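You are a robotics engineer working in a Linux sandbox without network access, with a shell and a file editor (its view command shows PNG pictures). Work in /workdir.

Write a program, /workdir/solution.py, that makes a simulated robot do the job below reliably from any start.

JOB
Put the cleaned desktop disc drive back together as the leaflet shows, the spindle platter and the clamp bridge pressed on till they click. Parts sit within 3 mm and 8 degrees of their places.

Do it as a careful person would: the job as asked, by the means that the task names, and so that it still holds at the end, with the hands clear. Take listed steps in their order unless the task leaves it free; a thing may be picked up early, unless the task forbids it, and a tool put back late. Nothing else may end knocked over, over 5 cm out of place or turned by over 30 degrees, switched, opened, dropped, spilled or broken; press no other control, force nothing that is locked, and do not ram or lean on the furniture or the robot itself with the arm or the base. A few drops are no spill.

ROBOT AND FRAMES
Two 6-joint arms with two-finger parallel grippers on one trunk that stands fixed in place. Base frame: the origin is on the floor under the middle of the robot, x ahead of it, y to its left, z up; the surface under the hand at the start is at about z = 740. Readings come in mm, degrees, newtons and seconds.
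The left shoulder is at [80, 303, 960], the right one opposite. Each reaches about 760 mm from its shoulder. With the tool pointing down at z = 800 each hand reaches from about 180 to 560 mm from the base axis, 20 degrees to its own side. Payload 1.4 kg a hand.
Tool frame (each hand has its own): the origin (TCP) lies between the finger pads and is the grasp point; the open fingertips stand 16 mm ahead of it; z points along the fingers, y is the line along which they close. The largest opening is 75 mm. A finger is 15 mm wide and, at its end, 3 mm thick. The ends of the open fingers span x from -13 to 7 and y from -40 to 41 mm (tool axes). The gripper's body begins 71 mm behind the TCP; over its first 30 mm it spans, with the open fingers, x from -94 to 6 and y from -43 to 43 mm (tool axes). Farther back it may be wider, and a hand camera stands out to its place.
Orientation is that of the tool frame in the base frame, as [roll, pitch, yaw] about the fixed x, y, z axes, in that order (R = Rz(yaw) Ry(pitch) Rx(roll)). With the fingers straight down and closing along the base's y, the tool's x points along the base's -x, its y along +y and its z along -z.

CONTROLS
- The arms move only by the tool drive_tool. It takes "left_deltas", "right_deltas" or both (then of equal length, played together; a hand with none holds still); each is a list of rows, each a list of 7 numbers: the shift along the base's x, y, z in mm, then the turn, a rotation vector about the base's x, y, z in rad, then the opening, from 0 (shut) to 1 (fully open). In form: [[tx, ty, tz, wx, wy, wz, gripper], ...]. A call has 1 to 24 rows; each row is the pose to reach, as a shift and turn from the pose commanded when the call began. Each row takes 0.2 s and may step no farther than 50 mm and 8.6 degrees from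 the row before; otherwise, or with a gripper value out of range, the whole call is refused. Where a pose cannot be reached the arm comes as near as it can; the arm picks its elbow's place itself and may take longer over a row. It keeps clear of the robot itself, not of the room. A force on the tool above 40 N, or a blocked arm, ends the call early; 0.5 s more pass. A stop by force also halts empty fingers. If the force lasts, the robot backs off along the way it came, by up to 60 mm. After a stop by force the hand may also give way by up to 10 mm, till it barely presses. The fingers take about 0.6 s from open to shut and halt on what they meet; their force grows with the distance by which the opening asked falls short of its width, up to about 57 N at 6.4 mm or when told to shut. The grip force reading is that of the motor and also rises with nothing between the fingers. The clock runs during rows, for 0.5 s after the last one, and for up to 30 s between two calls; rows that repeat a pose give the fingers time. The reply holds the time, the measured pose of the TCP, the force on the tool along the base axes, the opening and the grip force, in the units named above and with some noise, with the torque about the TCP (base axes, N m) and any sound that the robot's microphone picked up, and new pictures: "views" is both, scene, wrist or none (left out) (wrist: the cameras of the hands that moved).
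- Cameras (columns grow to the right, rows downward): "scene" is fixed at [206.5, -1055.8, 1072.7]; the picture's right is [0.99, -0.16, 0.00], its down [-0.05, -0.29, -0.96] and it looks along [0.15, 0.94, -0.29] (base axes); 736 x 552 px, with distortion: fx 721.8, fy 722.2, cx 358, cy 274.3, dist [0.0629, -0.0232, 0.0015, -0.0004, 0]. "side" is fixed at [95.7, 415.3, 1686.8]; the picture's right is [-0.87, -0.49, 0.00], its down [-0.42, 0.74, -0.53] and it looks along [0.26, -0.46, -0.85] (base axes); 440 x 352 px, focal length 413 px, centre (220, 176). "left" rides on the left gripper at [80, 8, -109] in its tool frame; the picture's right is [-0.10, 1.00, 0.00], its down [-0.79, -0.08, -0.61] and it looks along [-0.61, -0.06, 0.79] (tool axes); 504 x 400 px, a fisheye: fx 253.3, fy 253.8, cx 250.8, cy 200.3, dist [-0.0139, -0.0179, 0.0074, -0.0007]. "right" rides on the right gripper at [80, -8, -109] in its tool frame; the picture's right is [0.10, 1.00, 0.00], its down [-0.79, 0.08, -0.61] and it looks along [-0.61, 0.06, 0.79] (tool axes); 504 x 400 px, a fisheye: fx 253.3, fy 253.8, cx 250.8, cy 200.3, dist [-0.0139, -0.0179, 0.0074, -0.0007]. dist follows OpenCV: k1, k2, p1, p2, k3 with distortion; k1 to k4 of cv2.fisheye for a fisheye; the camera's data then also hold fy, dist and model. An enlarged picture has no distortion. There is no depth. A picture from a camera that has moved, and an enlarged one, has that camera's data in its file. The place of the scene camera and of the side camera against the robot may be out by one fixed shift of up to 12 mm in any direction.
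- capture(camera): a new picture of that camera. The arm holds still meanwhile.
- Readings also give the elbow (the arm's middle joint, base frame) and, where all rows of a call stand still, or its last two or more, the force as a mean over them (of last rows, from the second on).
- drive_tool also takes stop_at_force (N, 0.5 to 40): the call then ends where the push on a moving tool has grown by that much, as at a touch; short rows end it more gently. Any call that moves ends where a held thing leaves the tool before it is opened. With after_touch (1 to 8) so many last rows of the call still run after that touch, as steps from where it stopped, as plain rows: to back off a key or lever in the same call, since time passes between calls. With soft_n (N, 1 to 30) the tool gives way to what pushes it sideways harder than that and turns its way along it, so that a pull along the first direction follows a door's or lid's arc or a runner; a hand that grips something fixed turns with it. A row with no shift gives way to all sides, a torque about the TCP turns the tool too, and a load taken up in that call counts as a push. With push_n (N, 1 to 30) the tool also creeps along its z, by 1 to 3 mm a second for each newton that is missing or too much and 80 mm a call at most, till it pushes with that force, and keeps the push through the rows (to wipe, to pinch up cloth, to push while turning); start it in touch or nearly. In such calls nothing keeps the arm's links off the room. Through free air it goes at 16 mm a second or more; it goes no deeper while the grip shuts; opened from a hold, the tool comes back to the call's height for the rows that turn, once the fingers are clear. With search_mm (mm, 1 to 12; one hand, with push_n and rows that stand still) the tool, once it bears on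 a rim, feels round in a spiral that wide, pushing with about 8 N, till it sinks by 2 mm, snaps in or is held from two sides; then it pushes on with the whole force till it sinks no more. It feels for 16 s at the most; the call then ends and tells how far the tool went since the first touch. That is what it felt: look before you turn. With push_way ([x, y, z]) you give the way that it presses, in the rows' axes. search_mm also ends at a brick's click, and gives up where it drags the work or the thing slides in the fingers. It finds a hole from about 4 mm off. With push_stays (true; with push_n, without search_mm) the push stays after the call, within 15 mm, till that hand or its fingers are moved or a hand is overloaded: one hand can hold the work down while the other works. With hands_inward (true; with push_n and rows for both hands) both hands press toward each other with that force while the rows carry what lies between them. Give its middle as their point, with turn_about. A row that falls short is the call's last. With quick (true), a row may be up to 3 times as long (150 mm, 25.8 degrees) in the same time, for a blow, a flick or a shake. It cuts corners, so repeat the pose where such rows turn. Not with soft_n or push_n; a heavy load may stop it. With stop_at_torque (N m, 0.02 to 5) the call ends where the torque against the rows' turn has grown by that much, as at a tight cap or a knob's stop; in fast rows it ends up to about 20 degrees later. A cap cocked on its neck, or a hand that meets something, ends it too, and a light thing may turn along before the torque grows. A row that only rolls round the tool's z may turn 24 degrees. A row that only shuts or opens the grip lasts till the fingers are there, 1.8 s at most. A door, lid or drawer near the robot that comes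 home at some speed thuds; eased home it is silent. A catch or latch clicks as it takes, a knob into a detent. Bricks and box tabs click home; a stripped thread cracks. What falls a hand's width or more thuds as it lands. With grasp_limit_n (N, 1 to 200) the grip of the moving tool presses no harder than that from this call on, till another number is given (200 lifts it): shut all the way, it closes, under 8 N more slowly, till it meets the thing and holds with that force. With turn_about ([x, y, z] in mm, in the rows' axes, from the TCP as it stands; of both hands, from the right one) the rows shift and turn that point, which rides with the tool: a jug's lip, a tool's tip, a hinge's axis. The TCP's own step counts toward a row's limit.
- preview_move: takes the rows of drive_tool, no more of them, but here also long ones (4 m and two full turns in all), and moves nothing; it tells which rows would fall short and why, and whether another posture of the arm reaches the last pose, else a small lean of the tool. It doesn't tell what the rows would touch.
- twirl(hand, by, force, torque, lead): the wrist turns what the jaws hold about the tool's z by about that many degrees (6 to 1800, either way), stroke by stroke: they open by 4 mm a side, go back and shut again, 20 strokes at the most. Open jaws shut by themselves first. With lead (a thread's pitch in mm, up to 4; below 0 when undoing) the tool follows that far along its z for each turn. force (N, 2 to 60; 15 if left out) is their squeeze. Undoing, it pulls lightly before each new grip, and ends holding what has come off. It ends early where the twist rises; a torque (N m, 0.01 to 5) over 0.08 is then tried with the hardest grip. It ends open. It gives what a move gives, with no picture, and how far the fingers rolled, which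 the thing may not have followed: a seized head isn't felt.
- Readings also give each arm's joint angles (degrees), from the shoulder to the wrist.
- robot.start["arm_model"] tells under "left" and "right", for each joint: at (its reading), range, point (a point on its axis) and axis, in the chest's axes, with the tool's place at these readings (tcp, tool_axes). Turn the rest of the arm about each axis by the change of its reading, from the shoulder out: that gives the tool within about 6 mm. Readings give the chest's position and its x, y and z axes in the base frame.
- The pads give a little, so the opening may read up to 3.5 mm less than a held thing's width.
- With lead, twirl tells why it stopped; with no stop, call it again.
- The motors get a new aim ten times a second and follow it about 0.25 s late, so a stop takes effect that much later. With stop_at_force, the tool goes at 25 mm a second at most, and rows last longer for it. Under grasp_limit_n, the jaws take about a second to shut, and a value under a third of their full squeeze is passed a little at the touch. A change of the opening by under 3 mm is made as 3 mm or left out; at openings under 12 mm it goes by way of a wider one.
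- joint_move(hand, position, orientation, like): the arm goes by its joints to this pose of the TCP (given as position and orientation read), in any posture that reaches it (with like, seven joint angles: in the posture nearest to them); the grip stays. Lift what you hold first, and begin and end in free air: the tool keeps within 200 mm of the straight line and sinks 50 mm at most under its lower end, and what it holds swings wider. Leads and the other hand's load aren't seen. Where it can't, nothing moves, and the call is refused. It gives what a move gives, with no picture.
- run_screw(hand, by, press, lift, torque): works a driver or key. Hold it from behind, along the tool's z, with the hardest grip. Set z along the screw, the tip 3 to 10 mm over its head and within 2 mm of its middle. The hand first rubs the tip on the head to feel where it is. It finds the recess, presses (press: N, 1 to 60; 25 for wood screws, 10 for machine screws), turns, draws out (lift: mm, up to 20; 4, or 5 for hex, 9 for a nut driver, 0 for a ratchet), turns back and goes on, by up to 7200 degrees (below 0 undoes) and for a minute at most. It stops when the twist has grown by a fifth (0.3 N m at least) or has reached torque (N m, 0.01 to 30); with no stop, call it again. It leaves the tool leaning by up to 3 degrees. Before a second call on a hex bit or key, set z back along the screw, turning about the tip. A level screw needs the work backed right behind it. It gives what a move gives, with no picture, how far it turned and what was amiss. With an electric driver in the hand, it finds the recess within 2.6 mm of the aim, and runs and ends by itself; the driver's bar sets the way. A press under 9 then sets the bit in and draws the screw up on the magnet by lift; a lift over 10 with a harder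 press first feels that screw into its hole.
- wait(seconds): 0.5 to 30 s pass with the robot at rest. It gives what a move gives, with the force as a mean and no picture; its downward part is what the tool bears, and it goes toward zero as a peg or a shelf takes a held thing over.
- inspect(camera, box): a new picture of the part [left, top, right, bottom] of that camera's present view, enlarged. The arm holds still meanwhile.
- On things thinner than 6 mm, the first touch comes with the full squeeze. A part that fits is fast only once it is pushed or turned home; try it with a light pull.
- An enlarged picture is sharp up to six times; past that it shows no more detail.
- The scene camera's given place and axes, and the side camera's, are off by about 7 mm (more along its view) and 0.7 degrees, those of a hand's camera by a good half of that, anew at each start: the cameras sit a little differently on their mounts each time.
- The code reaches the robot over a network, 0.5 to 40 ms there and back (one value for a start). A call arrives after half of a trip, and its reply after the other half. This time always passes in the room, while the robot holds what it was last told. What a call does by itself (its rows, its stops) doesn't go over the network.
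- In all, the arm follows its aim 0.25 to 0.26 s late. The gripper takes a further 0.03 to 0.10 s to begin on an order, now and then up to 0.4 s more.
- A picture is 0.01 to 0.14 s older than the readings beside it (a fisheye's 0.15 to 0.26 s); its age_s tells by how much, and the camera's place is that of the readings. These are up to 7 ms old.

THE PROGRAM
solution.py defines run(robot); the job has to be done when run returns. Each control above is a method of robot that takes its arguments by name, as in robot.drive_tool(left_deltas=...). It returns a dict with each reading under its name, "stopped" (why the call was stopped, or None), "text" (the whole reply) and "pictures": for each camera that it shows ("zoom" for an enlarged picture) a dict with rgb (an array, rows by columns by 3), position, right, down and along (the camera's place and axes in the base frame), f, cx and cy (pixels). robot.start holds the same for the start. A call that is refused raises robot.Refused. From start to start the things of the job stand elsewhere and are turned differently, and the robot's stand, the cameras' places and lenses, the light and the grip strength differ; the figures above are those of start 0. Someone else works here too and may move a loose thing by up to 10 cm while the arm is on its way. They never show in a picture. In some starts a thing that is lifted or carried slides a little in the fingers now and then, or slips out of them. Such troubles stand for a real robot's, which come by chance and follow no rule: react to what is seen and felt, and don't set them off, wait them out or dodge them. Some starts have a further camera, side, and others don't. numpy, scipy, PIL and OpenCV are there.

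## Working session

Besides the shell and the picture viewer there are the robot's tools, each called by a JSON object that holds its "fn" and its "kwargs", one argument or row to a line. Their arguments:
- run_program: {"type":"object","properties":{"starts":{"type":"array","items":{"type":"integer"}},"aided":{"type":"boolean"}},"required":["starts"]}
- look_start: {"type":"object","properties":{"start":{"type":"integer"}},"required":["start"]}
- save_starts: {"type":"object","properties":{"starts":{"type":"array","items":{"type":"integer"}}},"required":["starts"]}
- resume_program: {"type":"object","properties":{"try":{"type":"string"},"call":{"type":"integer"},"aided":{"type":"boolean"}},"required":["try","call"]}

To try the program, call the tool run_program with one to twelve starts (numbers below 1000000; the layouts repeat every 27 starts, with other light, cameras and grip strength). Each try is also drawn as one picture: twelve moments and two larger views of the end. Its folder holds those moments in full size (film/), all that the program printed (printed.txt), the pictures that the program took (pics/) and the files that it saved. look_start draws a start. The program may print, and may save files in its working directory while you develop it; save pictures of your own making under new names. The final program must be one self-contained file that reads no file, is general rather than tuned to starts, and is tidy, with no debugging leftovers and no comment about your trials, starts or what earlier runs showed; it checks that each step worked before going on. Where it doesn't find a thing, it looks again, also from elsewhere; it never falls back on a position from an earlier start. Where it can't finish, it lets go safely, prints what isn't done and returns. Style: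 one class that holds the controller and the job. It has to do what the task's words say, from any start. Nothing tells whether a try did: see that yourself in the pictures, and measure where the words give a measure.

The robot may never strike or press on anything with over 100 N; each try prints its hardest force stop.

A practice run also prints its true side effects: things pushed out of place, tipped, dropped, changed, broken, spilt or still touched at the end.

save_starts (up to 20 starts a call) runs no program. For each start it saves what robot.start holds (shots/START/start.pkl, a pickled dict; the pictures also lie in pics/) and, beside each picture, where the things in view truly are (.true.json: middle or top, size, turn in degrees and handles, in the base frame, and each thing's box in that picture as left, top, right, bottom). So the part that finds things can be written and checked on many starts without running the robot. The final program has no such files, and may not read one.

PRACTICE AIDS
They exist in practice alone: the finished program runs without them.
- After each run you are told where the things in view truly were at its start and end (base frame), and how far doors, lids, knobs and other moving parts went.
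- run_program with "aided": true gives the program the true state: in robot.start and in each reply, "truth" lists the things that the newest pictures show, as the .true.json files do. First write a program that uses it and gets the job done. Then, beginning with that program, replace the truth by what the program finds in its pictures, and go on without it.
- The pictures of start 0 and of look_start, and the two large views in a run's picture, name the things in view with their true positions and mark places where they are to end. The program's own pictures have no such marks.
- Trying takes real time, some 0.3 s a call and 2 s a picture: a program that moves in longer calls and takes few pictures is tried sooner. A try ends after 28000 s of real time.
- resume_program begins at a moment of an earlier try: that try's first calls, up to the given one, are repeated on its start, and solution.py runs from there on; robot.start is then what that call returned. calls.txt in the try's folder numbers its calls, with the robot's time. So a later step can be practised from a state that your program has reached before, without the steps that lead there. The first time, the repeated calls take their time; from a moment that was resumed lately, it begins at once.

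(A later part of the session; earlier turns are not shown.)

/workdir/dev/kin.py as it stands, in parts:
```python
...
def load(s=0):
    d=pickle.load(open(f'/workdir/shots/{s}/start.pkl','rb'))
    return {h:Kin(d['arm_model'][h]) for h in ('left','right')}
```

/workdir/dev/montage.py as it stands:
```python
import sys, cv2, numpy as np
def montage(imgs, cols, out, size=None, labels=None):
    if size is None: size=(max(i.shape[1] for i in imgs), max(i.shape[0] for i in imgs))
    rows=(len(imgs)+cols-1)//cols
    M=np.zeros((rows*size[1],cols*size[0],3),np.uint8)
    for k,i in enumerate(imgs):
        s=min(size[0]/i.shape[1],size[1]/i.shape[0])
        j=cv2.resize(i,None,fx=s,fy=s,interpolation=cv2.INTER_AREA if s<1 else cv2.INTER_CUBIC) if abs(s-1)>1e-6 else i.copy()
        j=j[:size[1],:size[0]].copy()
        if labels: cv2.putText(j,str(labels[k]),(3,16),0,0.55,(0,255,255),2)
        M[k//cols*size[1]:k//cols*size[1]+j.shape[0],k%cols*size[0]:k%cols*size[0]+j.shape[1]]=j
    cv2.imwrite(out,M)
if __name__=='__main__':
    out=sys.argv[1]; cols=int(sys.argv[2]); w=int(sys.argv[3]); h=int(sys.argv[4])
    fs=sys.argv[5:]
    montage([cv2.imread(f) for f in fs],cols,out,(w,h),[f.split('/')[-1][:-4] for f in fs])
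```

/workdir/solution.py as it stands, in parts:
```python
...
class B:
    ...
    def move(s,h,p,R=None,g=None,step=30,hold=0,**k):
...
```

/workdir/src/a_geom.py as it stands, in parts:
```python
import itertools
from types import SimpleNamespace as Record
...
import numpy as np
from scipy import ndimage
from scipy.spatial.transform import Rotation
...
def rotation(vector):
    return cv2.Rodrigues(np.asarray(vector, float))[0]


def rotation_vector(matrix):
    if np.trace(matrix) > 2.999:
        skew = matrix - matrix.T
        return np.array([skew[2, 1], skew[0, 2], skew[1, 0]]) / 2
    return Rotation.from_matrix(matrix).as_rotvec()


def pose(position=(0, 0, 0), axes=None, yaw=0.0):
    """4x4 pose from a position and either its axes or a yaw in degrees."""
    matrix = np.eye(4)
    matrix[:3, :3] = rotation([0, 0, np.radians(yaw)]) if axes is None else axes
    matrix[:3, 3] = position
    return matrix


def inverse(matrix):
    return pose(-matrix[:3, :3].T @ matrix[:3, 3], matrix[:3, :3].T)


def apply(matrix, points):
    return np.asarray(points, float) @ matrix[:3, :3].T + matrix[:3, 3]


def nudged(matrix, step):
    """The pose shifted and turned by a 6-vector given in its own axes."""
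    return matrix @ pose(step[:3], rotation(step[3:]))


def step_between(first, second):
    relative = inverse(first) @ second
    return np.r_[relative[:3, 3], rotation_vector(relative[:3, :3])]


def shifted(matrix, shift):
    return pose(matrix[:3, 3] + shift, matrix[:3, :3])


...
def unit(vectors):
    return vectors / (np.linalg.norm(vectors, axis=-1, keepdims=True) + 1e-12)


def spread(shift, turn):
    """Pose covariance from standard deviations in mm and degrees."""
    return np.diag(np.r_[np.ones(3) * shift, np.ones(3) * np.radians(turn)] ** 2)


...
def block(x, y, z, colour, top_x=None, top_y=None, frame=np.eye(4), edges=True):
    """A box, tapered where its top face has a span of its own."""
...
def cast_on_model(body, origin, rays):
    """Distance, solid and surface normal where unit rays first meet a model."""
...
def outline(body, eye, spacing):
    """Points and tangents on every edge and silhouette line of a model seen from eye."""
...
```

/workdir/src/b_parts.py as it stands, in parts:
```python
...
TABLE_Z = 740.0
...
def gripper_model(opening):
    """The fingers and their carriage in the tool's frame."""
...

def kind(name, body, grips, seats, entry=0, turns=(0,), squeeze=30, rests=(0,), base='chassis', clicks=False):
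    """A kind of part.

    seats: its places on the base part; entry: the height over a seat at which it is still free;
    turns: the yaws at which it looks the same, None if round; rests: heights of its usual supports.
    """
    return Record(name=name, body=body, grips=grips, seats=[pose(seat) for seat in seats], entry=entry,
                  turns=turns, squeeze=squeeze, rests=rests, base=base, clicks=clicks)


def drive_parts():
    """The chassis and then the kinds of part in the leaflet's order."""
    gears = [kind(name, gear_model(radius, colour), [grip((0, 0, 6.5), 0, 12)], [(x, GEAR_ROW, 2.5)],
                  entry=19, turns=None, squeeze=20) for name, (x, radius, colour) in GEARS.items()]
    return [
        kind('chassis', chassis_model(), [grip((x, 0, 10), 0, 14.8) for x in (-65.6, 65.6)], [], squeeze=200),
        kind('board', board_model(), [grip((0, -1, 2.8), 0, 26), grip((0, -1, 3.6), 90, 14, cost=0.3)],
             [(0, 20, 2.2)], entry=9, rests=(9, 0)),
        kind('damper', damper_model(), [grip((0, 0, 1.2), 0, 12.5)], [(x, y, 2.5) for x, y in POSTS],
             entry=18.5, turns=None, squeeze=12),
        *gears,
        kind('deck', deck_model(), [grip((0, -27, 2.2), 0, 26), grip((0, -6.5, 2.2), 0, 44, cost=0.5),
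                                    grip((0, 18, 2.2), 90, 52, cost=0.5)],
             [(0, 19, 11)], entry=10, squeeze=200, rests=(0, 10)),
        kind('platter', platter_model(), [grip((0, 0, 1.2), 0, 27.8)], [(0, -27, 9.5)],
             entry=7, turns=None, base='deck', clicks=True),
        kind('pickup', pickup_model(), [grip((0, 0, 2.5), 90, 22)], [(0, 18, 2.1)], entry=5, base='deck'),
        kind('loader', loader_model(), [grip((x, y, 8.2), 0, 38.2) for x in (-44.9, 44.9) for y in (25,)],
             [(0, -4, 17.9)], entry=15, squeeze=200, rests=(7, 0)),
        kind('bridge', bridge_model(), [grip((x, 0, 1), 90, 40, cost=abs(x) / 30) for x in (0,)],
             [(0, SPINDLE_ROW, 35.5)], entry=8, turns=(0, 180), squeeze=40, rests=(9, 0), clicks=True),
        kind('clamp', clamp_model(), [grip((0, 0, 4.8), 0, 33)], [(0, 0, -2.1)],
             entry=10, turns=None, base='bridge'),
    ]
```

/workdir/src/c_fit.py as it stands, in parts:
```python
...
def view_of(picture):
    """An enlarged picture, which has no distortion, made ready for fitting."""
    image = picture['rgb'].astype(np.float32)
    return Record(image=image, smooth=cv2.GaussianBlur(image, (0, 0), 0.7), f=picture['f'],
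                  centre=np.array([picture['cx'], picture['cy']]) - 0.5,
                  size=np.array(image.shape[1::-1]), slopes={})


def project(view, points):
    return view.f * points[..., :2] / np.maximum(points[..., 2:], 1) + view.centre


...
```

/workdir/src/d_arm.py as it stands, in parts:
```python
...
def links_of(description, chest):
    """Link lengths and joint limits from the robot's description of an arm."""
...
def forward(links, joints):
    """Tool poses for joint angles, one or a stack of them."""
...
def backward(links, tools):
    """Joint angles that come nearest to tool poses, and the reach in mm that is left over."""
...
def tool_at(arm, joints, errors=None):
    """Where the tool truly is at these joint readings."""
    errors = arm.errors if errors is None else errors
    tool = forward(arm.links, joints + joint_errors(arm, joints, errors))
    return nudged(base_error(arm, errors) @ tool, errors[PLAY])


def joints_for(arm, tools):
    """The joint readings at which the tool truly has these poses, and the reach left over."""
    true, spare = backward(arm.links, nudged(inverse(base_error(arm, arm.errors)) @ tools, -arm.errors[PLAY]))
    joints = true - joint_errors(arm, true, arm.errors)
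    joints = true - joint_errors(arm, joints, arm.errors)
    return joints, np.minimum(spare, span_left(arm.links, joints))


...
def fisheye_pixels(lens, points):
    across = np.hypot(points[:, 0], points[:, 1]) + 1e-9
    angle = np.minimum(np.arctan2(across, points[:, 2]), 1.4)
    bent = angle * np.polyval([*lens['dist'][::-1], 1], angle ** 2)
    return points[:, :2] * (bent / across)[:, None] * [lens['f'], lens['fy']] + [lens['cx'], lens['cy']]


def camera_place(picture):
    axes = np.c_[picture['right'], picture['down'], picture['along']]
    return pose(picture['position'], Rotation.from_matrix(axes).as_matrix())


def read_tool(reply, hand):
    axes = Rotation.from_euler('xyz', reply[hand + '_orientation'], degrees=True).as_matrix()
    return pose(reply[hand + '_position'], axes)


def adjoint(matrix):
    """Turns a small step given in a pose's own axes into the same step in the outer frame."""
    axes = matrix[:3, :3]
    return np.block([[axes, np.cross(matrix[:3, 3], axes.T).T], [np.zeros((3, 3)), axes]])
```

```bash
cd /workdir; cat > src/e_space.py <<'E'


# ---------------------------------------------------------------- room for the gripper

TIGHT, ROOMY, WIDE = 1.5, 5.0, 13.0
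FINGER_GAP = 4.5
DOWNWARD = pose(axes=np.diag([-1.0, 1.0, -1.0]))


def reliefs_of(body):
    """Height maps of a model with 1 mm cells, widened by each of the three margins."""
    corner = np.floor(body.low[:2]) - WIDE - 2
    x, y = np.mgrid[corner[0]:body.high[0] + WIDE + 3, corner[1]:body.high[1] + WIDE + 3]
    rays = unit(np.c_[x.ravel(), y.ravel(), np.full(x.size, -1e5)])
    drops = np.concatenate([cast_on_model(body, np.array([0, 0, 1e5]), part)[0] * -part[:, 2]
                            for part in np.array_split(rays, len(rays) // 2000 + 1)])
    heights = np.maximum(1e5 - drops, -1e3).reshape(x.shape).astype(np.float32)
    return Record(corner=corner, maps={margin: cv2.dilate(heights, round_mask(margin)) for margin in (TIGHT, ROOMY, WIDE)})


def round_mask(radius):
    steps = np.arange(-int(radius), int(radius) + 1)
    return (np.hypot(steps, steps[:, None]) <= radius).astype(np.uint8)


def cell_values(grid, cells):
    cells = np.rint(cells).astype(int)
    return grid[np.clip(cells[..., 0], 0, grid.shape[0] - 1), np.clip(cells[..., 1], 0, grid.shape[1] - 1)]


def gaps_over(reliefs, place, points, margin):
    """How far points are above a part that stands at this place."""
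    local = apply(inverse(place), points)
    return local[..., 2] - cell_values(reliefs.maps[margin], local[..., :2] - reliefs.corner)


@functools.lru_cache(maxsize=None)
def gripper_points(opening):
    """Points on the underside of the gripper and its camera, in the tool's frame."""
    points = []
    for z in np.r_[15.5:-12:-3, -16:-51:-6]:
        back = np.interp(-z, [-16, 30, 50], [-6, -52, -94])
        thick = np.interp(-z, [-16, 10, 30, 50], [2.9, 7.4, 15.4, 21])
        for x in np.linspace(back, 6, 4 if z > 15 else 3):
            points += [(x, side * (opening / 2 + t), z) for side in (-1, 1) for t in (0, thick)]
    points += [(x, y, -53) for x in np.linspace(-96, 8, 8) for y in np.linspace(-60, 60, 9)]
    points += [(80 + 0.79 * v - 0.61 * w, u, -109 + 0.61 * v + 0.79 * w)
               for u in np.linspace(-32, 32, 5) for v in (-22, 0, 22) for w in (-24, 0)]
    return np.array(points)


def tool_for_grip(grip, yaw, tilt):
    """The tool's pose on a part, leaning by tilt degrees about the closing line."""
    sine, cosine = np.sin(np.radians(tilt)), np.cos(np.radians(tilt))
    corner = 6.5 * np.sign(tilt) * (1 - max(0, 1 - abs(tilt) / 45) / cosine)
    ahead = corner * cosine - 16 * sine
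    below = 16 * cosine + 6.5 * abs(sine) - 0.8 * abs(sine * cosine)
    return pose(grip.point, yaw=yaw) @ pose((ahead, 0, below), rotation([0, -np.radians(tilt), 0])) @ DOWNWARD


def grasps_of(kind):
    """All grasps of a kind of part; those of one family can stand in for each other."""
    grasps = []
    for number, grip in enumerate(kind.grips):
        for tilt in (t for t in (-10, 0, 10, 20, 28, 35, 41, 46, 50) if grip.tilts[0] <= t <= grip.tilts[1]):
            for turn in range(0, 360, 180 if kind.turns else 12):
                grasps.append(Record(
                    tool=tool_for_grip(grip, grip.across + turn, tilt), tilt=tilt, width=grip.width,
                    opening=min(75.0, grip.width + 2 * FINGER_GAP), family=(number, tilt, turn if kind.turns else 0),
                    cost=grip.cost + ((tilt - 5) / 35) ** 2))
    return grasps
E
sed -i 's/^import itertools/import functools\nimport itertools/' src/a_geom.py
cat > src/f_core.py <<'E'


# ---------------------------------------------------------------- the controller

UP = np.array([0.0, 0.0, 1.0])
ON_TABLE = spread((3, 3, 0.3), (0.3, 0.3, 3))
IN_HAND = spread(1.5, 4)


class DriveAssembly:
    """Finds the parts, keeps an estimate of them and of the arms' errors, and builds the drive."""

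    def __init__(self, robot):
        self.robot, self.reply = robot, robot.start
        self.kinds = {kind.name: kind for kind in drive_parts()}
        for kind in self.kinds.values():
            kind.reliefs, kind.grasps = reliefs_of(kind.body), grasps_of(kind)
        self.doubt = np.zeros((0, 0))
        self.things = []
        self.arms = [self.new_arm('left', 1), self.new_arm('right', -1)]

    # ------------------------------------------------------------ the estimate

    def new_block(self, covariance):
        self.doubt = block_diag(self.doubt, covariance)
        return np.arange(len(self.doubt) - len(covariance), len(self.doubt))

    def new_arm(self, hand, side):
        start = self.robot.start
        links = links_of(start['arm_model'][hand], np.array(start['chest position']))
        tool, lens = read_tool(start, hand), start['pictures'][hand]
        joints = backward(links, tool)[0]
        return Record(hand=hand, side=side, links=links, lens=lens, mount=inverse(tool) @ camera_place(lens),
                      errors=np.zeros(len(ARM_DOUBTS)), block=self.new_block(np.diag(ARM_DOUBTS ** 2)),
                      joints=joints, home=joints, looked_from=joints, opening=75.0,
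                      width=start[hand + '_grip_width'], load=None)

    def new_thing(self, kind, place, covariance):
        thing = Record(kind=kind, pose=place, holder=None, block=self.new_block(covariance), seat=None)
        self.things.append(thing)
        return thing

    def reset(self, thing, holder, place, covariance):
        """Start a thing's estimate afresh at a place in the base frame, riding on holder."""
        thing.holder, thing.pose = holder, inverse(self.where(holder)) @ place
        self.doubt[thing.block, :] = self.doubt[:, thing.block] = 0
        self.loosen(thing, covariance)

    def loosen(self, thing, covariance):
        self.doubt[np.ix_(thing.block, thing.block)] += covariance

    def where(self, item):
        """The pose of an arm's tool or of a thing in the base frame."""
        if item is None:
            return np.eye(4)
        if hasattr(item, 'hand'):
            return tool_at(item, item.joints)
        return self.where(item.holder) @ item.pose

    def camera(self, arm):
        return nudged(self.where(arm) @ arm.mount, arm.errors[MOUNT])

    def influence(self, item):
        """How each number of the estimate moves an item, as steps in the base frame."""
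        steps = np.zeros((6, len(self.doubt)))
        if hasattr(item, 'hand'):
            tool = self.where(item)
            changed = [tool_at(item, item.joints, item.errors + 1e-4 * way) for way in np.eye(len(item.errors))]
            steps[:, item.block] = adjoint(tool) @ np.array([step_between(tool, c) for c in changed]).T / 1e-4
        elif item is not None:
            steps = self.influence(item.holder)
            steps[:, item.block] += adjoint(self.where(item))
        return steps

    def sighting(self, arm, item):
        """An item's pose in an arm's camera, and how each number of the estimate changes it."""
        camera, place = self.camera(arm), self.where(item)
        steps = self.influence(item) - self.influence(arm)
        steps[:, arm.block[MOUNT]] -= adjoint(camera)
        return inverse(camera) @ place, adjoint(inverse(place)) @ steps

    def absorb(self, arm, item, found):
        """Correct the estimate by a fit (an iterated Kalman step)."""
        damping = np.linalg.inv(np.eye(6) + found.information @ spread(0.12, 0.12))
        information, pull = damping @ found.information, damping @ found.pull
        done = np.zeros(len(self.doubt))
        for _ in range(2):
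            expected, slope = self.sighting(arm, item)
            gain = self.doubt @ slope.T @ np.linalg.inv(np.eye(6) + information @ slope @ self.doubt @ slope.T)
            step = gain @ (information @ (step_between(expected, found.place) + slope @ done) + pull) - done
            done += step
            for other in self.arms:
                other.errors += step[other.block]
            for thing in self.things:
                thing.pose = nudged(thing.pose, step[thing.block])
        self.doubt -= gain @ information @ slope @ self.doubt
        self.doubt = (self.doubt + self.doubt.T) / 2

    def forget_play(self, arm):
        """The play in an arm is another after each move."""
        travel = np.degrees(np.abs(arm.joints - arm.looked_from)) @ [1, 1, 1, 0.5, 0.5, 0.3]
        keep = np.exp(-travel / 40) * (1 - 0.04 * min(1.0, travel))
        play = arm.block[PLAY]
        arm.errors[PLAY] *= keep
        self.doubt[play, :] *= keep
        self.doubt[:, play] *= keep
        self.doubt[play, play] += (1 - keep ** 2) * ARM_DOUBTS[PLAY] ** 2
        arm.looked_from = arm.joints

    # ------------------------------------------------------------ looking

    def take(self, reply):
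        self.reply = reply
        for arm in self.arms:
            arm.joints = backward(arm.links, read_tool(reply, arm.hand))[0]
            arm.width = reply[arm.hand + '_grip_width']
        return reply

    def zoom(self, arm, box):
        picture = self.take(self.robot.inspect(camera=arm.hand, box=[int(v) for v in box]))['pictures']['zoom']
        self.forget_play(arm)
        return view_of(picture)

    def zoom_on(self, arm, points, border=8):
        """An enlarged picture that shows these points of the base frame."""
        size = np.array(arm.lens['rgb'].shape[1::-1])
        pixels = np.clip(fisheye_pixels(arm.lens, apply(inverse(self.camera(arm)), points)), 0, size)
        half = np.clip(np.ptp(pixels, axis=0).max() / 2 + border, 32, 125)
        middle = np.clip((pixels.min(0) + pixels.max(0)) / 2, half, size - half)
        return self.zoom(arm, np.r_[middle - half, middle + half])

    def scene_for(self, arm, but):
        """Everything known, apart from one item, as models in an arm's camera."""
        back = inverse(self.camera(arm))
        scene = [(thing.kind.body, back @ self.where(thing)) for thing in self.things if thing is not but]
        return scene + [(gripper_model(arm.width), back @ self.where(arm))] * (but is not arm)

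    def fit_item(self, arm, view, item, extra=0, yaws=(0,)):
        body = gripper_model(arm.width) if item is arm else item.kind.body
        expected, slope = self.sighting(arm, item)
        covariance = slope @ self.doubt @ slope.T + spread(0.1, 0.1) + extra
        return fit(view, body, expected, covariance, self.scene_for(arm, item), yaws)

    def measure(self, arm, view, item):
        """Correct the estimate by what a picture shows of an item; tells whether it showed."""
        found = self.fit_item(arm, view, item)
        good = found is not None and found.match > (0.8 if item is arm else item.kind.match)
        if good:
            self.absorb(arm, item, found)
        return good

    def look(self, arm, thing, focus=None):
        self.forget_play(arm)
        expected, slope = self.sighting(arm, thing)
        unsure = np.sqrt(np.linalg.eigvalsh(slope[:3] @ self.doubt @ slope[:3].T)[-1]) / np.linalg.norm(expected[:3, 3])
        points = apply(self.where(thing), thing.kind.body.points) if focus is None else focus
        return self.measure(arm, self.zoom_on(arm, points, 6 + 2 * unsure * arm.lens['f']), thing)

    def look_at_fingers(self, arm):
        tips = apply(self.where(arm), [(0, side * (arm.width / 2 + 8), z) for side in (-1, 1) for z in (16, -25)])
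        return self.measure(arm, self.zoom_on(arm, tips, 15), arm)

    # ------------------------------------------------------------ moving

    def run_rows(self, arm, readings, hold=2, pace=25, **options):
        """Drive through tool poses as the arm reads them; tells whether it got to the end."""
        origin = last = forward(arm.links, arm.joints)
        path = []
        for reading in readings:
            shift, turn = reading[:3, 3] - last[:3, 3], rotation_vector(reading[:3, :3] @ last[:3, :3].T)
            count = int(max(np.linalg.norm(shift) / pace, np.linalg.norm(turn) / np.radians(7.5))) + 1
            path += [pose(last[:3, 3] + shift * share, rotation(turn * share) @ last[:3, :3])
                     for share in np.arange(1, count + 1) / count]
            last = reading
        path += [last] * hold
        for first in range(0, len(path), 24):
            rows = [[*(step[:3, 3] - origin[:3, 3]).tolist(), *rotation_vector(step[:3, :3] @ origin[:3, :3].T).tolist(),
                     arm.opening / 75] for step in path[first:first + 24]]
            if self.take(self.robot.drive_tool(**{arm.hand + '_deltas': rows}, **options))['stopped']:
                return False
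            origin = path[first + len(rows) - 1]
        return True

    def go(self, arm, tools, **options):
        """Drive the tool through true poses."""
        joints = joints_for(arm, np.array(tools).reshape(-1, 4, 4))[0]
        return self.run_rows(arm, forward(arm.links, np.clip(joints, *arm.links.limits.T)), **options)

    def set_fingers(self, arm, opening, hold=2, **options):
        arm.opening = float(np.clip(opening, 0, 75))
        return self.run_rows(arm, [], hold=hold, **options)

    def gaps(self, points, margin, but=()):
        """How far points are above the table and all that stands on it."""
        gaps = points[..., 2] - TABLE_Z
        low, high = points.reshape(-1, 3).min(0), points.reshape(-1, 3).max(0)
        for thing in self.things:
            place, reach = self.where(thing), thing.kind.body.radius + margin + 5
            near = np.all((place[:2, 3] > low[:2] - reach) & (place[:2, 3] < high[:2] + reach))
            if near and not any(thing is other for other in but):
                gaps = np.minimum(gaps, gaps_over(thing.kind.reliefs, place, points, margin))
        return gaps

    def travel(self, arm, target, margin=18):
        """Rise, cross over everything in between and come down at the target."""
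        goal = np.clip(joints_for(arm, target)[0], *arm.links.limits.T)
        count = int(np.degrees(np.abs(goal - arm.joints)) @ [1, 1, 1, 0.5, 0.4, 0.4] / 1.5) + 2
        tools = tool_at(arm, np.linspace(arm.joints, goal, count))
        points = gripper_points(round(max(arm.width, arm.opening)))
        if arm.load:
            points = np.vstack([points, apply(arm.load.pose, outline(arm.load.kind.body, 1e3 * UP, 8)[0])])
        swept = points @ tools[:, :3, :3].transpose(0, 2, 1) + tools[:, None, :3, 3]
        levels = tools[:, 2, 3] + margin - self.gaps(swept, WIDE, [arm.load]).min(1)
        levels[[0, -1]] = np.maximum(levels[[0, -1]], tools[[0, -1], 2, 3])
        tools[:, 2, 3] = np.minimum(np.maximum.accumulate(levels), np.maximum.accumulate(levels[::-1])[::-1])
        return self.go(arm, [*thinned(tools), target])
E
cat >> src/e_space.py <<'E'


def thinned(tools, shift=22, turn=6.5):
    """Few enough of a path's poses to drive it at a good pace."""
    kept = [tools[0]]
    for tool, ahead in zip(tools[1:], tools[2:]):
        step = step_between(kept[-1], ahead)
        if np.linalg.norm(step[:3]) > shift or np.degrees(np.linalg.norm(step[3:])) > turn:
            kept.append(tool)
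    return kept + [tools[-1]]
E
sed -i 's/^from scipy import ndimage/from scipy import ndimage\nfrom scipy.linalg import block_diag/' src/a_geom.py
python3 - <<'E'
s=open('/workdir/src/b_parts.py').read()
s=s.replace("base='chassis', clicks=False):","base='chassis', clicks=False,\n         match=0.7):").replace("base=base, clicks=clicks)","base=base, clicks=clicks, match=match)").replace("turns=None, squeeze=20)","turns=None, squeeze=20, match=0.45)")
open('/workdir/src/b_parts.py','w').write(s)
E
cat > dev/build.py <<'E'
import sys,glob
src=''.join(open(f).read() for f in sorted(glob.glob('/workdir/src/[a-z]_*.py')))
for extra in sys.argv[1:]: src+='\n\n'+open('/workdir/dev/'+extra+'.py').read()
open('/workdir/solution.py','w').write(src); compile(src,'solution.py','exec'); print(len(src.splitlines()),'lines')
E
cat > dev/debug.py <<'E'
import time, pickle
np.set_printoptions(precision=1,suppress=True,linewidth=190)
NAMES={'drive chassis':'chassis','controller board':'board','rubber damper':'damper','motor deck':'deck','laser pickup':'pickup','large gear':'white gear','small gear':'red gear','medium gear':'yellow gear','disc loader':'loader','clamp disc':'clamp','spindle platter':'platter','clamp bridge':'bridge'}
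def truth_pose(t):
    zc=t['centre'][2]-t['size'][2]/2 if t['tilt'] else t['foot_top_z'][0]
    return pose([t['centre'][0],t['centre'][1],zc],yaw=t['yaw'])
def fmt(e): return '%s %s'%(e[:3],np.degrees(e[3:]))
class Debug(DriveAssembly):
    count=0; verbose=True; log=[]; t0=time.time()
    def fit_item(self,arm,view,item,*a,**k):
        expected,slope=self.sighting(arm,item)
        f=super().fit_item(arm,view,item,*a,**k); name='fingers' if item is arm else item.kind.name
        Debug.count+=1; im=(255*(view.image[...,::-1]/255)**.75).astype(np.uint8).copy()
        if f:
            for p,m,w in zip(project(view,apply(f.place,f.edges.points)),f.miss,f.weight):
                cv2.circle(im,tuple(np.rint(p*16).astype(int)),14,(0,255,0) if abs(m)<1 and w>0.05*f.weight.max() else (0,0,255),-1,cv2.LINE_AA,4)
        cv2.imwrite('f%03d_%s.jpg'%(Debug.count,name.replace(' ','')),im)
        if self.verbose: print('   f%03d %s %s'%(Debug.count,arm.hand[0],name),'none' if not f else 'm=%.2f n=%d %s'%(f.match,f.support,fmt(step_between(expected,f.place))))
        if f: Debug.log.append(dict(n=Debug.count,hand=arm.hand,name=name,joints=arm.joints,place=f.place,information=f.information,match=f.match,expected=expected,f=view.f,centre=view.centre,held=getattr(item,'holder',None) is arm,scene=[(t.kind.name,inverse(self.camera(arm))@self.where(t)) for t in self.things if t is not item],tool=inverse(self.camera(arm))@self.where(arm),width=arm.width,jpg=cv2.imencode('.jpg',view.image[...,::-1].astype(np.uint8),[1,95])[1]))
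        return f
    def from_truth(self):
        for t in self.robot.start['truth']:
            if t['name'] in NAMES: self.new_thing(self.kinds[NAMES[t['name']]],truth_pose(t),spread((.5,.5,.3),(.3,.3,.5)) if not t['tilt'] else spread(3,6))
    def named(self,name): return [t for t in self.things if t.kind.name==name]
    def dump(self): pickle.dump(Debug.log,open('fits.pkl','wb'))
E
cat > dev/x1.py <<'E'
def run(robot):
    j=Debug(robot); j.from_truth(); arm=j.arms[1]; ch=j.named('chassis')[0]
    print(j.look_at_fingers(arm),arm.errors[MOUNT])
    for t in sorted(j.things,key=lambda t:np.linalg.norm(t.pose[:2,3]-[400,-300]))[:3]: j.look(arm,t)
    print([k for k in j.reply])
    T=pose((400,-260,830),yaw=5)@DOWNWARD
    j.travel(arm,T); print(fmt(step_between(T,j.where(arm))))
    for t in sorted(j.things,key=lambda t:np.linalg.norm(t.pose[:2,3]-[400,-260]))[:3]: j.look(arm,t)
    rng=np.random.default_rng(0)
    def err(T): return j.where(arm)[:3,3]-T[:3,3]
    for k in range(6):
        T=pose((400,-260,800)+rng.uniform(-40,40,3)*[1,1,.3],yaw=rng.uniform(-30,30))@DOWNWARD
        t=time.time(); j.travel(arm,T); s='%.1fs %s'%(time.time()-t,err(T))
        for i in range(4): j.go(arm,[T]); s+=' %s'%err(T)
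        print(s,np.degrees(step_between(T,j.where(arm))[3:]))
        T=shifted(T,[0,0,-8]); j.go(arm,[T]); s='   down %s'%err(T)
        T=shifted(T,[0,0,-8]); j.go(arm,[T]); s+=' %s'%err(T); print(s,j.reply['right_wrist_force'])
    for k in range(6):
        T=pose((400,-260,800)+rng.uniform(-40,40,3)*[1,1,.3],yaw=rng.uniform(-30,30))@DOWNWARD
        j.travel(arm,T); s='dither %s'%err(T)
        for i in range(3):
            j.go(arm,[shifted(T,a*np.array([1,1,.6])*(-1)**n) for n,a in enumerate((5,4,3,2.2,1.5,.8,0))]); s+=' %s'%err(T)
        print(s)
    # press on the table
    j.set_fingers(arm,20,hold=5)
    spot=min(((x,y) for x in range(340,460,10) for y in range(-400,-200,10)),key=lambda p:-min(np.linalg.norm(t.pose[:2,3]-p)-t.kind.body.radius for t in j.things))
    T=pose((*spot,761))@DOWNWARD; j.travel(arm,T); j.go(arm,[T])
    for k in range(14):
        j.go(arm,[shifted(j.where(arm),[0,0,-1.5])],hold=3); print(j.where(arm)[:3,3],j.reply['right_mean force'],j.reply['stopped'])
    print(j.reply['text'])
    j.go(arm,[shifted(T,[0,0,60])])
E
python3 dev/build.py debug x1
```

```text
1037 lines
```

{"fn": "run_program", "kwargs": {
  "starts": [6],
  "aided": true
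}}

```text
start 6: the program crashed; ended at 0 s after 1 calls; force stops 0; side effects: none; picture: runs/009_start6/film.png
truly, at the start (base frame, mm): drive chassis middle [482.0, -40.0, 762.0], turned -97.0 degrees; controller board middle [553.0, -331.0, 753.0], turned -88.0 degrees; rubber damper middle [653.0, -182.0, 744.0], turned 145.0 degrees; rubber damper middle [686.0, -234.0, 744.0], turned 166.0 degrees; rubber damper middle [412.0, -215.0, 744.0], turned -22.0 degrees; rubber damper middle [769.0, -236.0, 744.0], turned 58.0 degrees; motor deck middle [468.0, -479.0, 748.0], turned -162.0 degrees; laser pickup middle [335.0, -180.0, 745.0], turned 90.0 degrees; large gear middle [672.0, -8.0, 747.0], turned -4.0 degrees; small gear middle [502.0, -184.0, 747.0], turned 26.0 degrees; medium gear middle [379.0, -319.0, 747.0], turned 93.0 degrees; disc loader middle [571.0, 147.0, 756.0], turned -72.0 degrees; clamp disc middle [343.0, -51.0, 746.0], turned 124.0 degrees; spindle platter middle [687.0, -417.0, 745.0], turned -99.0 degrees; clamp bridge middle [664.0, 284.0, 753.0], turned -3.0 degrees; antistatic pad middle [553.0, -331.0, 744.0], turned -88.0 degrees
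truly, at the end (base frame, mm): drive chassis middle [482.0, -40.0, 762.0], turned -97.0 degrees; controller board middle [553.0, -331.0, 753.0], turned -88.0 degrees; rubber damper middle [653.0, -182.0, 744.0], turned 145.0 degrees; rubber damper middle [686.0, -234.0, 744.0], turned 166.0 degrees; rubber damper middle [412.0, -215.0, 744.0], turned -22.0 degrees; rubber damper middle [769.0, -236.0, 744.0], turned 58.0 degrees; motor deck middle [468.0, -479.0, 748.0], turned -162.0 degrees; laser pickup middle [335.0, -180.0, 745.0], turned 90.0 degrees; large gear middle [672.0, -8.0, 747.0], turned -4.0 degrees; small gear middle [502.0, -184.0, 747.0], turned 26.0 degrees; medium gear middle [379.0, -319.0, 747.0], turned 93.0 degrees; disc loader middle [571.0, 147.0, 756.0], turned -72.0 degrees; clamp disc middle [343.0, -51.0, 746.0], turned 124.0 degrees; spindle platter middle [687.0, -417.0, 745.0], turned -99.0 degrees; clamp bridge middle [664.0, 284.0, 753.0], turned -3.0 degrees; antistatic pad middle [553.0, -331.0, 744.0], turned -88.0 degrees
Traceback (most recent call last):
  File "solution.py", line 1009, in run
    print(j.look_at_fingers(arm),arm.errors[MOUNT])
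          ~~~~~~~~~~~~~~~~~^^^^^
  File "solution.py", line 922, in look_at_fingers
    return self.measure(arm, self.zoom_on(arm, tips, 15), arm)
                             ~~~~~~~~~~~~^^^^^^^^^^^^^^^
  File "solution.py", line 891, in zoom_on
    return self.zoom(arm, np.r_[middle - half, middle + half])
           ~~~~~~~~~^^^^^^^^^^^^^^^^^^^^^^^^^^^^^^^^^^^^^^^^^^
  File "solution.py", line 881, in zoom
    picture = self.take(self.robot.inspect(camera=arm.hand, box=[int(v) for v in box]))['pictures']['zoom']
              ~~~~~~~~~^^^^^^^^^^^^^^^^^^^^^^^^^^^^^^^^^^^^^^^^^^^^^^^^^^^^^^^^^^^^^^^^
  File "solution.py", line 876, in take
    arm.joints = backward(arm.links, read_tool(reply, arm.hand))[0]
                                     ~~~~~~~~~^^^^^^^^^^^^^^^^^
  File "solution.py", line 673, in read_tool
    axes = Rotation.from_euler('xyz', reply[hand + '_orientation'], degrees=True).as_matrix()
                                      ~~~~~^^^^^^^^^^^^^^^^^^^^^^^
KeyError: 'left_orientation'
```

```bash
cd /workdir; python3 - <<'E'
s=open('src/f_core.py').read()
s=s.replace("""        picture = self.take(self.robot.inspect(camera=arm.hand, box=[int(v) for v in box]))['pictures']['zoom']
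""","""        picture = self.robot.inspect(camera=arm.hand, box=[int(v) for v in box])['pictures']['zoom']
        arm.joints = backward(arm.links, camera_place(picture) @ inverse(arm.mount))[0]
""")
s=s.replace("""        for arm in self.arms:
            arm.joints = backward(arm.links, read_tool(reply, arm.hand))[0]
            arm.width = reply[arm.hand + '_grip_width']
""","""        for arm in self.arms:
            if arm.hand + '_position' in reply:
                arm.joints = backward(arm.links, read_tool(reply, arm.hand))[0]
                arm.width = reply[arm.hand + '_grip_width']
""")
open('src/f_core.py','w').write(s)
E
python3 dev/build.py debug x1
```

```text
1039 lines
```

{"fn": "run_program", "kwargs": {
  "starts": [6],
  "aided": true
}}

```text
start 6: the program ran to its end; ended at 143 s after 92 calls; force stops 0; side effects: none; picture: runs/010_start6/film.png
truly, at the start (base frame, mm): drive chassis middle [482.0, -40.0, 762.0], turned -97.0 degrees; controller board middle [553.0, -331.0, 753.0], turned -88.0 degrees; rubber damper middle [653.0, -182.0, 744.0], turned 145.0 degrees; rubber damper middle [686.0, -234.0, 744.0], turned 166.0 degrees; rubber damper middle [412.0, -215.0, 744.0], turned -22.0 degrees; rubber damper middle [769.0, -236.0, 744.0], turned 58.0 degrees; motor deck middle [468.0, -479.0, 748.0], turned -162.0 degrees; laser pickup middle [335.0, -180.0, 745.0], turned 90.0 degrees; large gear middle [672.0, -8.0, 747.0], turned -4.0 degrees; small gear middle [502.0, -184.0, 747.0], turned 26.0 degrees; medium gear middle [379.0, -319.0, 747.0], turned 93.0 degrees; disc loader middle [571.0, 147.0, 756.0], turned -72.0 degrees; clamp disc middle [343.0, -51.0, 746.0], turned 124.0 degrees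; spindle platter middle [687.0, -417.0, 745.0], turned -99.0 degrees; clamp bridge middle [664.0, 284.0, 753.0], turned -3.0 degrees; antistatic pad middle [553.0, -331.0, 744.0], turned -88.0 degrees
truly, at the end (base frame, mm): drive chassis middle [482.0, -40.0, 762.0], turned -97.0 degrees; controller board middle [553.0, -331.0, 753.0], turned -88.0 degrees; rubber damper middle [653.0, -182.0, 744.0], turned 145.0 degrees; rubber damper middle [686.0, -234.0, 744.0], turned 166.0 degrees; rubber damper middle [412.0, -215.0, 744.0], turned -22.0 degrees; rubber damper middle [769.0, -236.0, 744.0], turned 58.0 degrees; motor deck middle [468.0, -479.0, 748.0], turned -162.0 degrees; laser pickup middle [335.0, -180.0, 745.0], turned 90.0 degrees; large gear middle [672.0, -8.0, 747.0], turned -4.0 degrees; small gear middle [502.0, -184.0, 747.0], turned 26.0 degrees; medium gear middle [379.0, -319.0, 747.0], turned 93.0 degrees; disc loader middle [571.0, 147.0, 756.0], turned -72.0 degrees; clamp disc middle [343.0, -51.0, 746.0], turned 124.0 degrees; spindle platter middle [687.0, -417.0, 745.0], turned -99.0 degrees; clamp bridge middle [664.0, 284.0, 753.0], turned -3.0 degrees; antistatic pad middle [553.0, -331.0, 744.0], turned -88.0 degrees
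n [1.9 0.2 3.9] [-1.4 -0.6 -1.3] [0.3, -0.6, -0.5]
1.0s [-1.4  0.7 -5.9] [1.3 0.3 0.8] [1.2 0.2 0.8] [-1.7 -1.   1. ] [ 1.8 -0.3  2.2] [-0.2 -0.3 -0.1]
   down [ 0.  -0.3  2.1] [ 0.1  0.1 -0.3] [0.3, 0.0, -0.2]
0.8s [-1.3 -0.1 -2.9] [ 0.7 -0.5  1.1] [ 0.4 -0.2  0.8] [ 0.3 -0.1  0.8] [0.5 0.  0.5] [-0.   0.1 -0.2]
   down [-0.6  0.   0.1] [-3.3  0.1 -1.5] [-0.7, -0.6, -0.6]
1.0s [ 4.7  1.2 -2.7] [-1.   0.5 -0.5] [-1.1 -0.3  0.7] [-1.   0.1  0.7] [-0.7 -0.   0.7] [ 0.  -0.1 -0.1]
   down [2.5 0.3 2.3] [-0.3  0.2 -0.3] [-0.5, -0.5, -0.1]
dither [-3.4 -2.2 -5.9] [1.7 1.2 2.3] [0.9 0.1 1.2] [-0.8 -0.4 -0.5]
dither [0.2 0.7 1.3] [ 0.8 -0.1 -0.4] [-0.7  0.5 -0.6] [ 0.3 -0.8  0.6]
dither [ 0.6 -0.9 -0.9] [-1.2  0.9 -0.2] [ 0.7 -0.5  0.7] [ 0.2 -0.1  0.6]
dither [0.9 0.1 0.6] [-1.4  0.5 -1. ] [ 0.3 -0.4 -0.1] [ 0.2 -0.1 -0.1]
dither [-0.3  1.5  1.9] [ 0.6 -0.8 -1.2] [ 0.   0.1 -0.1] [-1.7 -0.7 -1.4]
dither [ 2.7 -0.4  1.8] [-1.5  0.5 -1.3] [-0.1 -0.4  0.3] [0.5 1.2 0.2]
[ 339.8 -399.9  760.3] [-0.19, 0.55, 0.51] None
[ 339.7 -400.2  758.8] [0.34, 0.34, 0.46] None
[ 339.6 -400.   757.5] [-0.43, 0.36, 0.47] None
[ 340.3 -400.2  755.6] [-0.13, -0.08, 0.59] None
[ 340.3 -400.5  754.6] [0.03, 0.08, 0.11] None
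[ 340.2 -400.5  753.2] [0.25, 0.44, 0.53] None
[ 338.9 -400.   751.2] [-0.71, 0.04, 0.65] None
[ 339.  -399.9  750.5] [-0.64, 0.51, 1.64] None
[ 339.1 -399.8  750.5] [-0.61, 0.3, 2.62] None
[ 339.2 -399.8  750.4] [-0.91, 0.27, 3.94] None
[ 339.2 -399.8  750.3] [-0.98, 0.62, 4.86] None
[ 339.2 -399.8  750.3] [-1.05, 0.63, 5.99] None
[ 339.2 -399.9  750.2] [-1.08, 0.63, 7.01] None
[ 339.2 -399.9  750.1] [-1.62, 0.29, 8.26] None
t: 141.0
left_position: [302.7, 388.6, 959.9]
left_orientation: [179.4, -0.5, 179.8]
left_wrist_force: [0.6, -0.2, 1.0]
left_mean force: [-0.3, -0.14, 0.01]
left_ft_torque: [-0.04, -0.01, -0.03]
left_grip_width: 74.9
left_grasp_force: 0.1
left_joint angles: [-16.7, 6.6, 0.0, 102.3, 71.5, 90.7, -16.9]
left_elbow: [107.9, 314.0, 1222.0]
right_position: [341.0, -397.3, 755.8]
right_orientation: [-180.0, -2.3, -177.7]
right_wrist_force: [-1.1, 0.3, 9.1]
right_mean force: [-1.62, 0.29, 8.26]
right_ft_torque: [0.09, -0.09, 0.03]
right_grip_width: 20.5
right_grasp_force: 0.0
right_joint angles: [-16.0, 35.3, 0.0, 114.4, 32.5, 90.7, -18.3]
right_elbow: [226.0, -348.1, 1175.1]
right joints allow a turn about the tool's z of: [140.0, -100.0]
chest position: [-0.0, 0.1, 960.1]
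chest axes: [[1.0, 0.0, 0.0001], [0.0, 1.0, -0.0001], [-0.0001, 0.0001, 1.0]]
```

```bash
cd /workdir; head -20 runs/010_start6/printed.txt; ls runs/010_start6 | head -30
```

```text
   f001 r fingers m=0.98 n=111 [-2.1  1.5 -1.5] [ 0.4 -0.3  0.2]
True [-2.4 -2.2 -0.2  0.   0.   0. ]
   f002 r yellow gear m=0.66 n=86 [ 9.3 18.8 21.6] [1.3 0.2 2. ]
   f003 r damper m=0.96 n=82 [  3.9  -4.9 -11.2] [-1.4  0.5 -0.3]
   f004 r pickup m=0.23 n=284 [-2.6 -2.6 -1.2] [ 0.3 -0.2 -0.5]
['stopped', 'text', 't', 'left_position', 'left_orientation', 'left_wrist_force', 'left_ft_torque', 'left_grip_width', 'left_grasp_force', 'left_joint angles', 'left_elbow', 'right_position', 'right_orientation', 'right_wrist_force', 'right_ft_torque', 'right_grip_width', 'right_grasp_force', 'right_joint angles', 'right_elbow', 'chest position', 'chest axes', 'truth', 'pictures', 'arm_model']
[ 0.  -0.1 -0.1] [-0.2 -0.3  0.4]
   f005 r damper m=0.95 n=128 [  7.7 -12.1  -6.2] [1.2 0.9 0.8]
   f006 r yellow gear m=0.42 n=252 [ 0.3 -1.2  0.4] [-0.1  0.2  0.5]
   f007 r pickup m=0.35 n=290 [-3.2 -2.  -1.3] [-0.6 -0.2  0.9]
1.1s [0.  0.4 0.7] [-0.1 -0.5 -0. ] [-0.2 -0.5 -0. ] [ 0.7  0.  -0.6] [-0.1 -0.1 -0.1] [-0.1  0.2 -0.1]
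   down [ 0.3 -0.5  1.5] [-0.7  0.6  0.4] [0.0, -0.3, 0.6]
1.1s [-2.5 -0.6 -5.9] [0.9 0.4 0.6] [ 0.2 -0.1  0.8] [0.2 0.1 0.8] [0.4 0.1 0.7] [-0.1 -0.1 -0.1]
   down [1.8 0.7 4.9] [-1.7 -0.1 -0.8] [0.8, 0.1, -0.9]
1.6s [ 0.5  0.8 -4.9] [-0.4 -0.2  0.4] [-0.1  0.2  0.3] [-0.2 -0.1  0.3] [-0.3 -0.1  0.3] [-0.1  0.  -0.1]
   down [1.9 0.2 3.9] [-1.4 -0.6 -1.3] [0.3, -0.6, -0.5]
1.0s [-1.4  0.7 -5.9] [1.3 0.3 0.8] [1.2 0.2 0.8] [-1.7 -1.   1. ] [ 1.8 -0.3  2.2] [-0.2 -0.3 -0.1]
   down [ 0.  -0.3  2.1] [ 0.1  0.1 -0.3] [0.3, 0.0, -0.2]
0.8s [-1.3 -0.1 -2.9] [ 0.7 -0.5  1.1] [ 0.4 -0.2  0.8] [ 0.3 -0.1  0.8] [0.5 0.  0.5] [-0.   0.1 -0.2]
   down [-0.6  0.   0.1] [-3.3  0.1 -1.5] [-0.7, -0.6, -0.6]
calls.txt
f001_fingers.jpg
f002_yellowgear.jpg
f003_damper.jpg
f004_pickup.jpg
f005_damper.jpg
f006_yellowgear.jpg
f007_pickup.jpg
film
film.png
pics
printed.txt
solution.py
```

```bash
cd /workdir; cat > dev/m.sh <<'E'
#!/bin/bash
# m.sh run cols size n1 n2 ...
d=$(ls -d /workdir/runs/$1_start* | head -1); [ -d /workdir/runs/$1 ] && d=/workdir/runs/$1; c=$2; s=$3; shift 3; fs=""
for n in "$@"; do fs="$fs $(ls $d/f$(printf %03d $n)_*.jpg)"; done
python3 /workdir/dev/montage.py /workdir/view/a.png $c $s $s $fs
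E
chmod +x dev/m.sh; dev/m.sh 010 3 440 2 3 4 5 6 7
```

```text
(no output)
```

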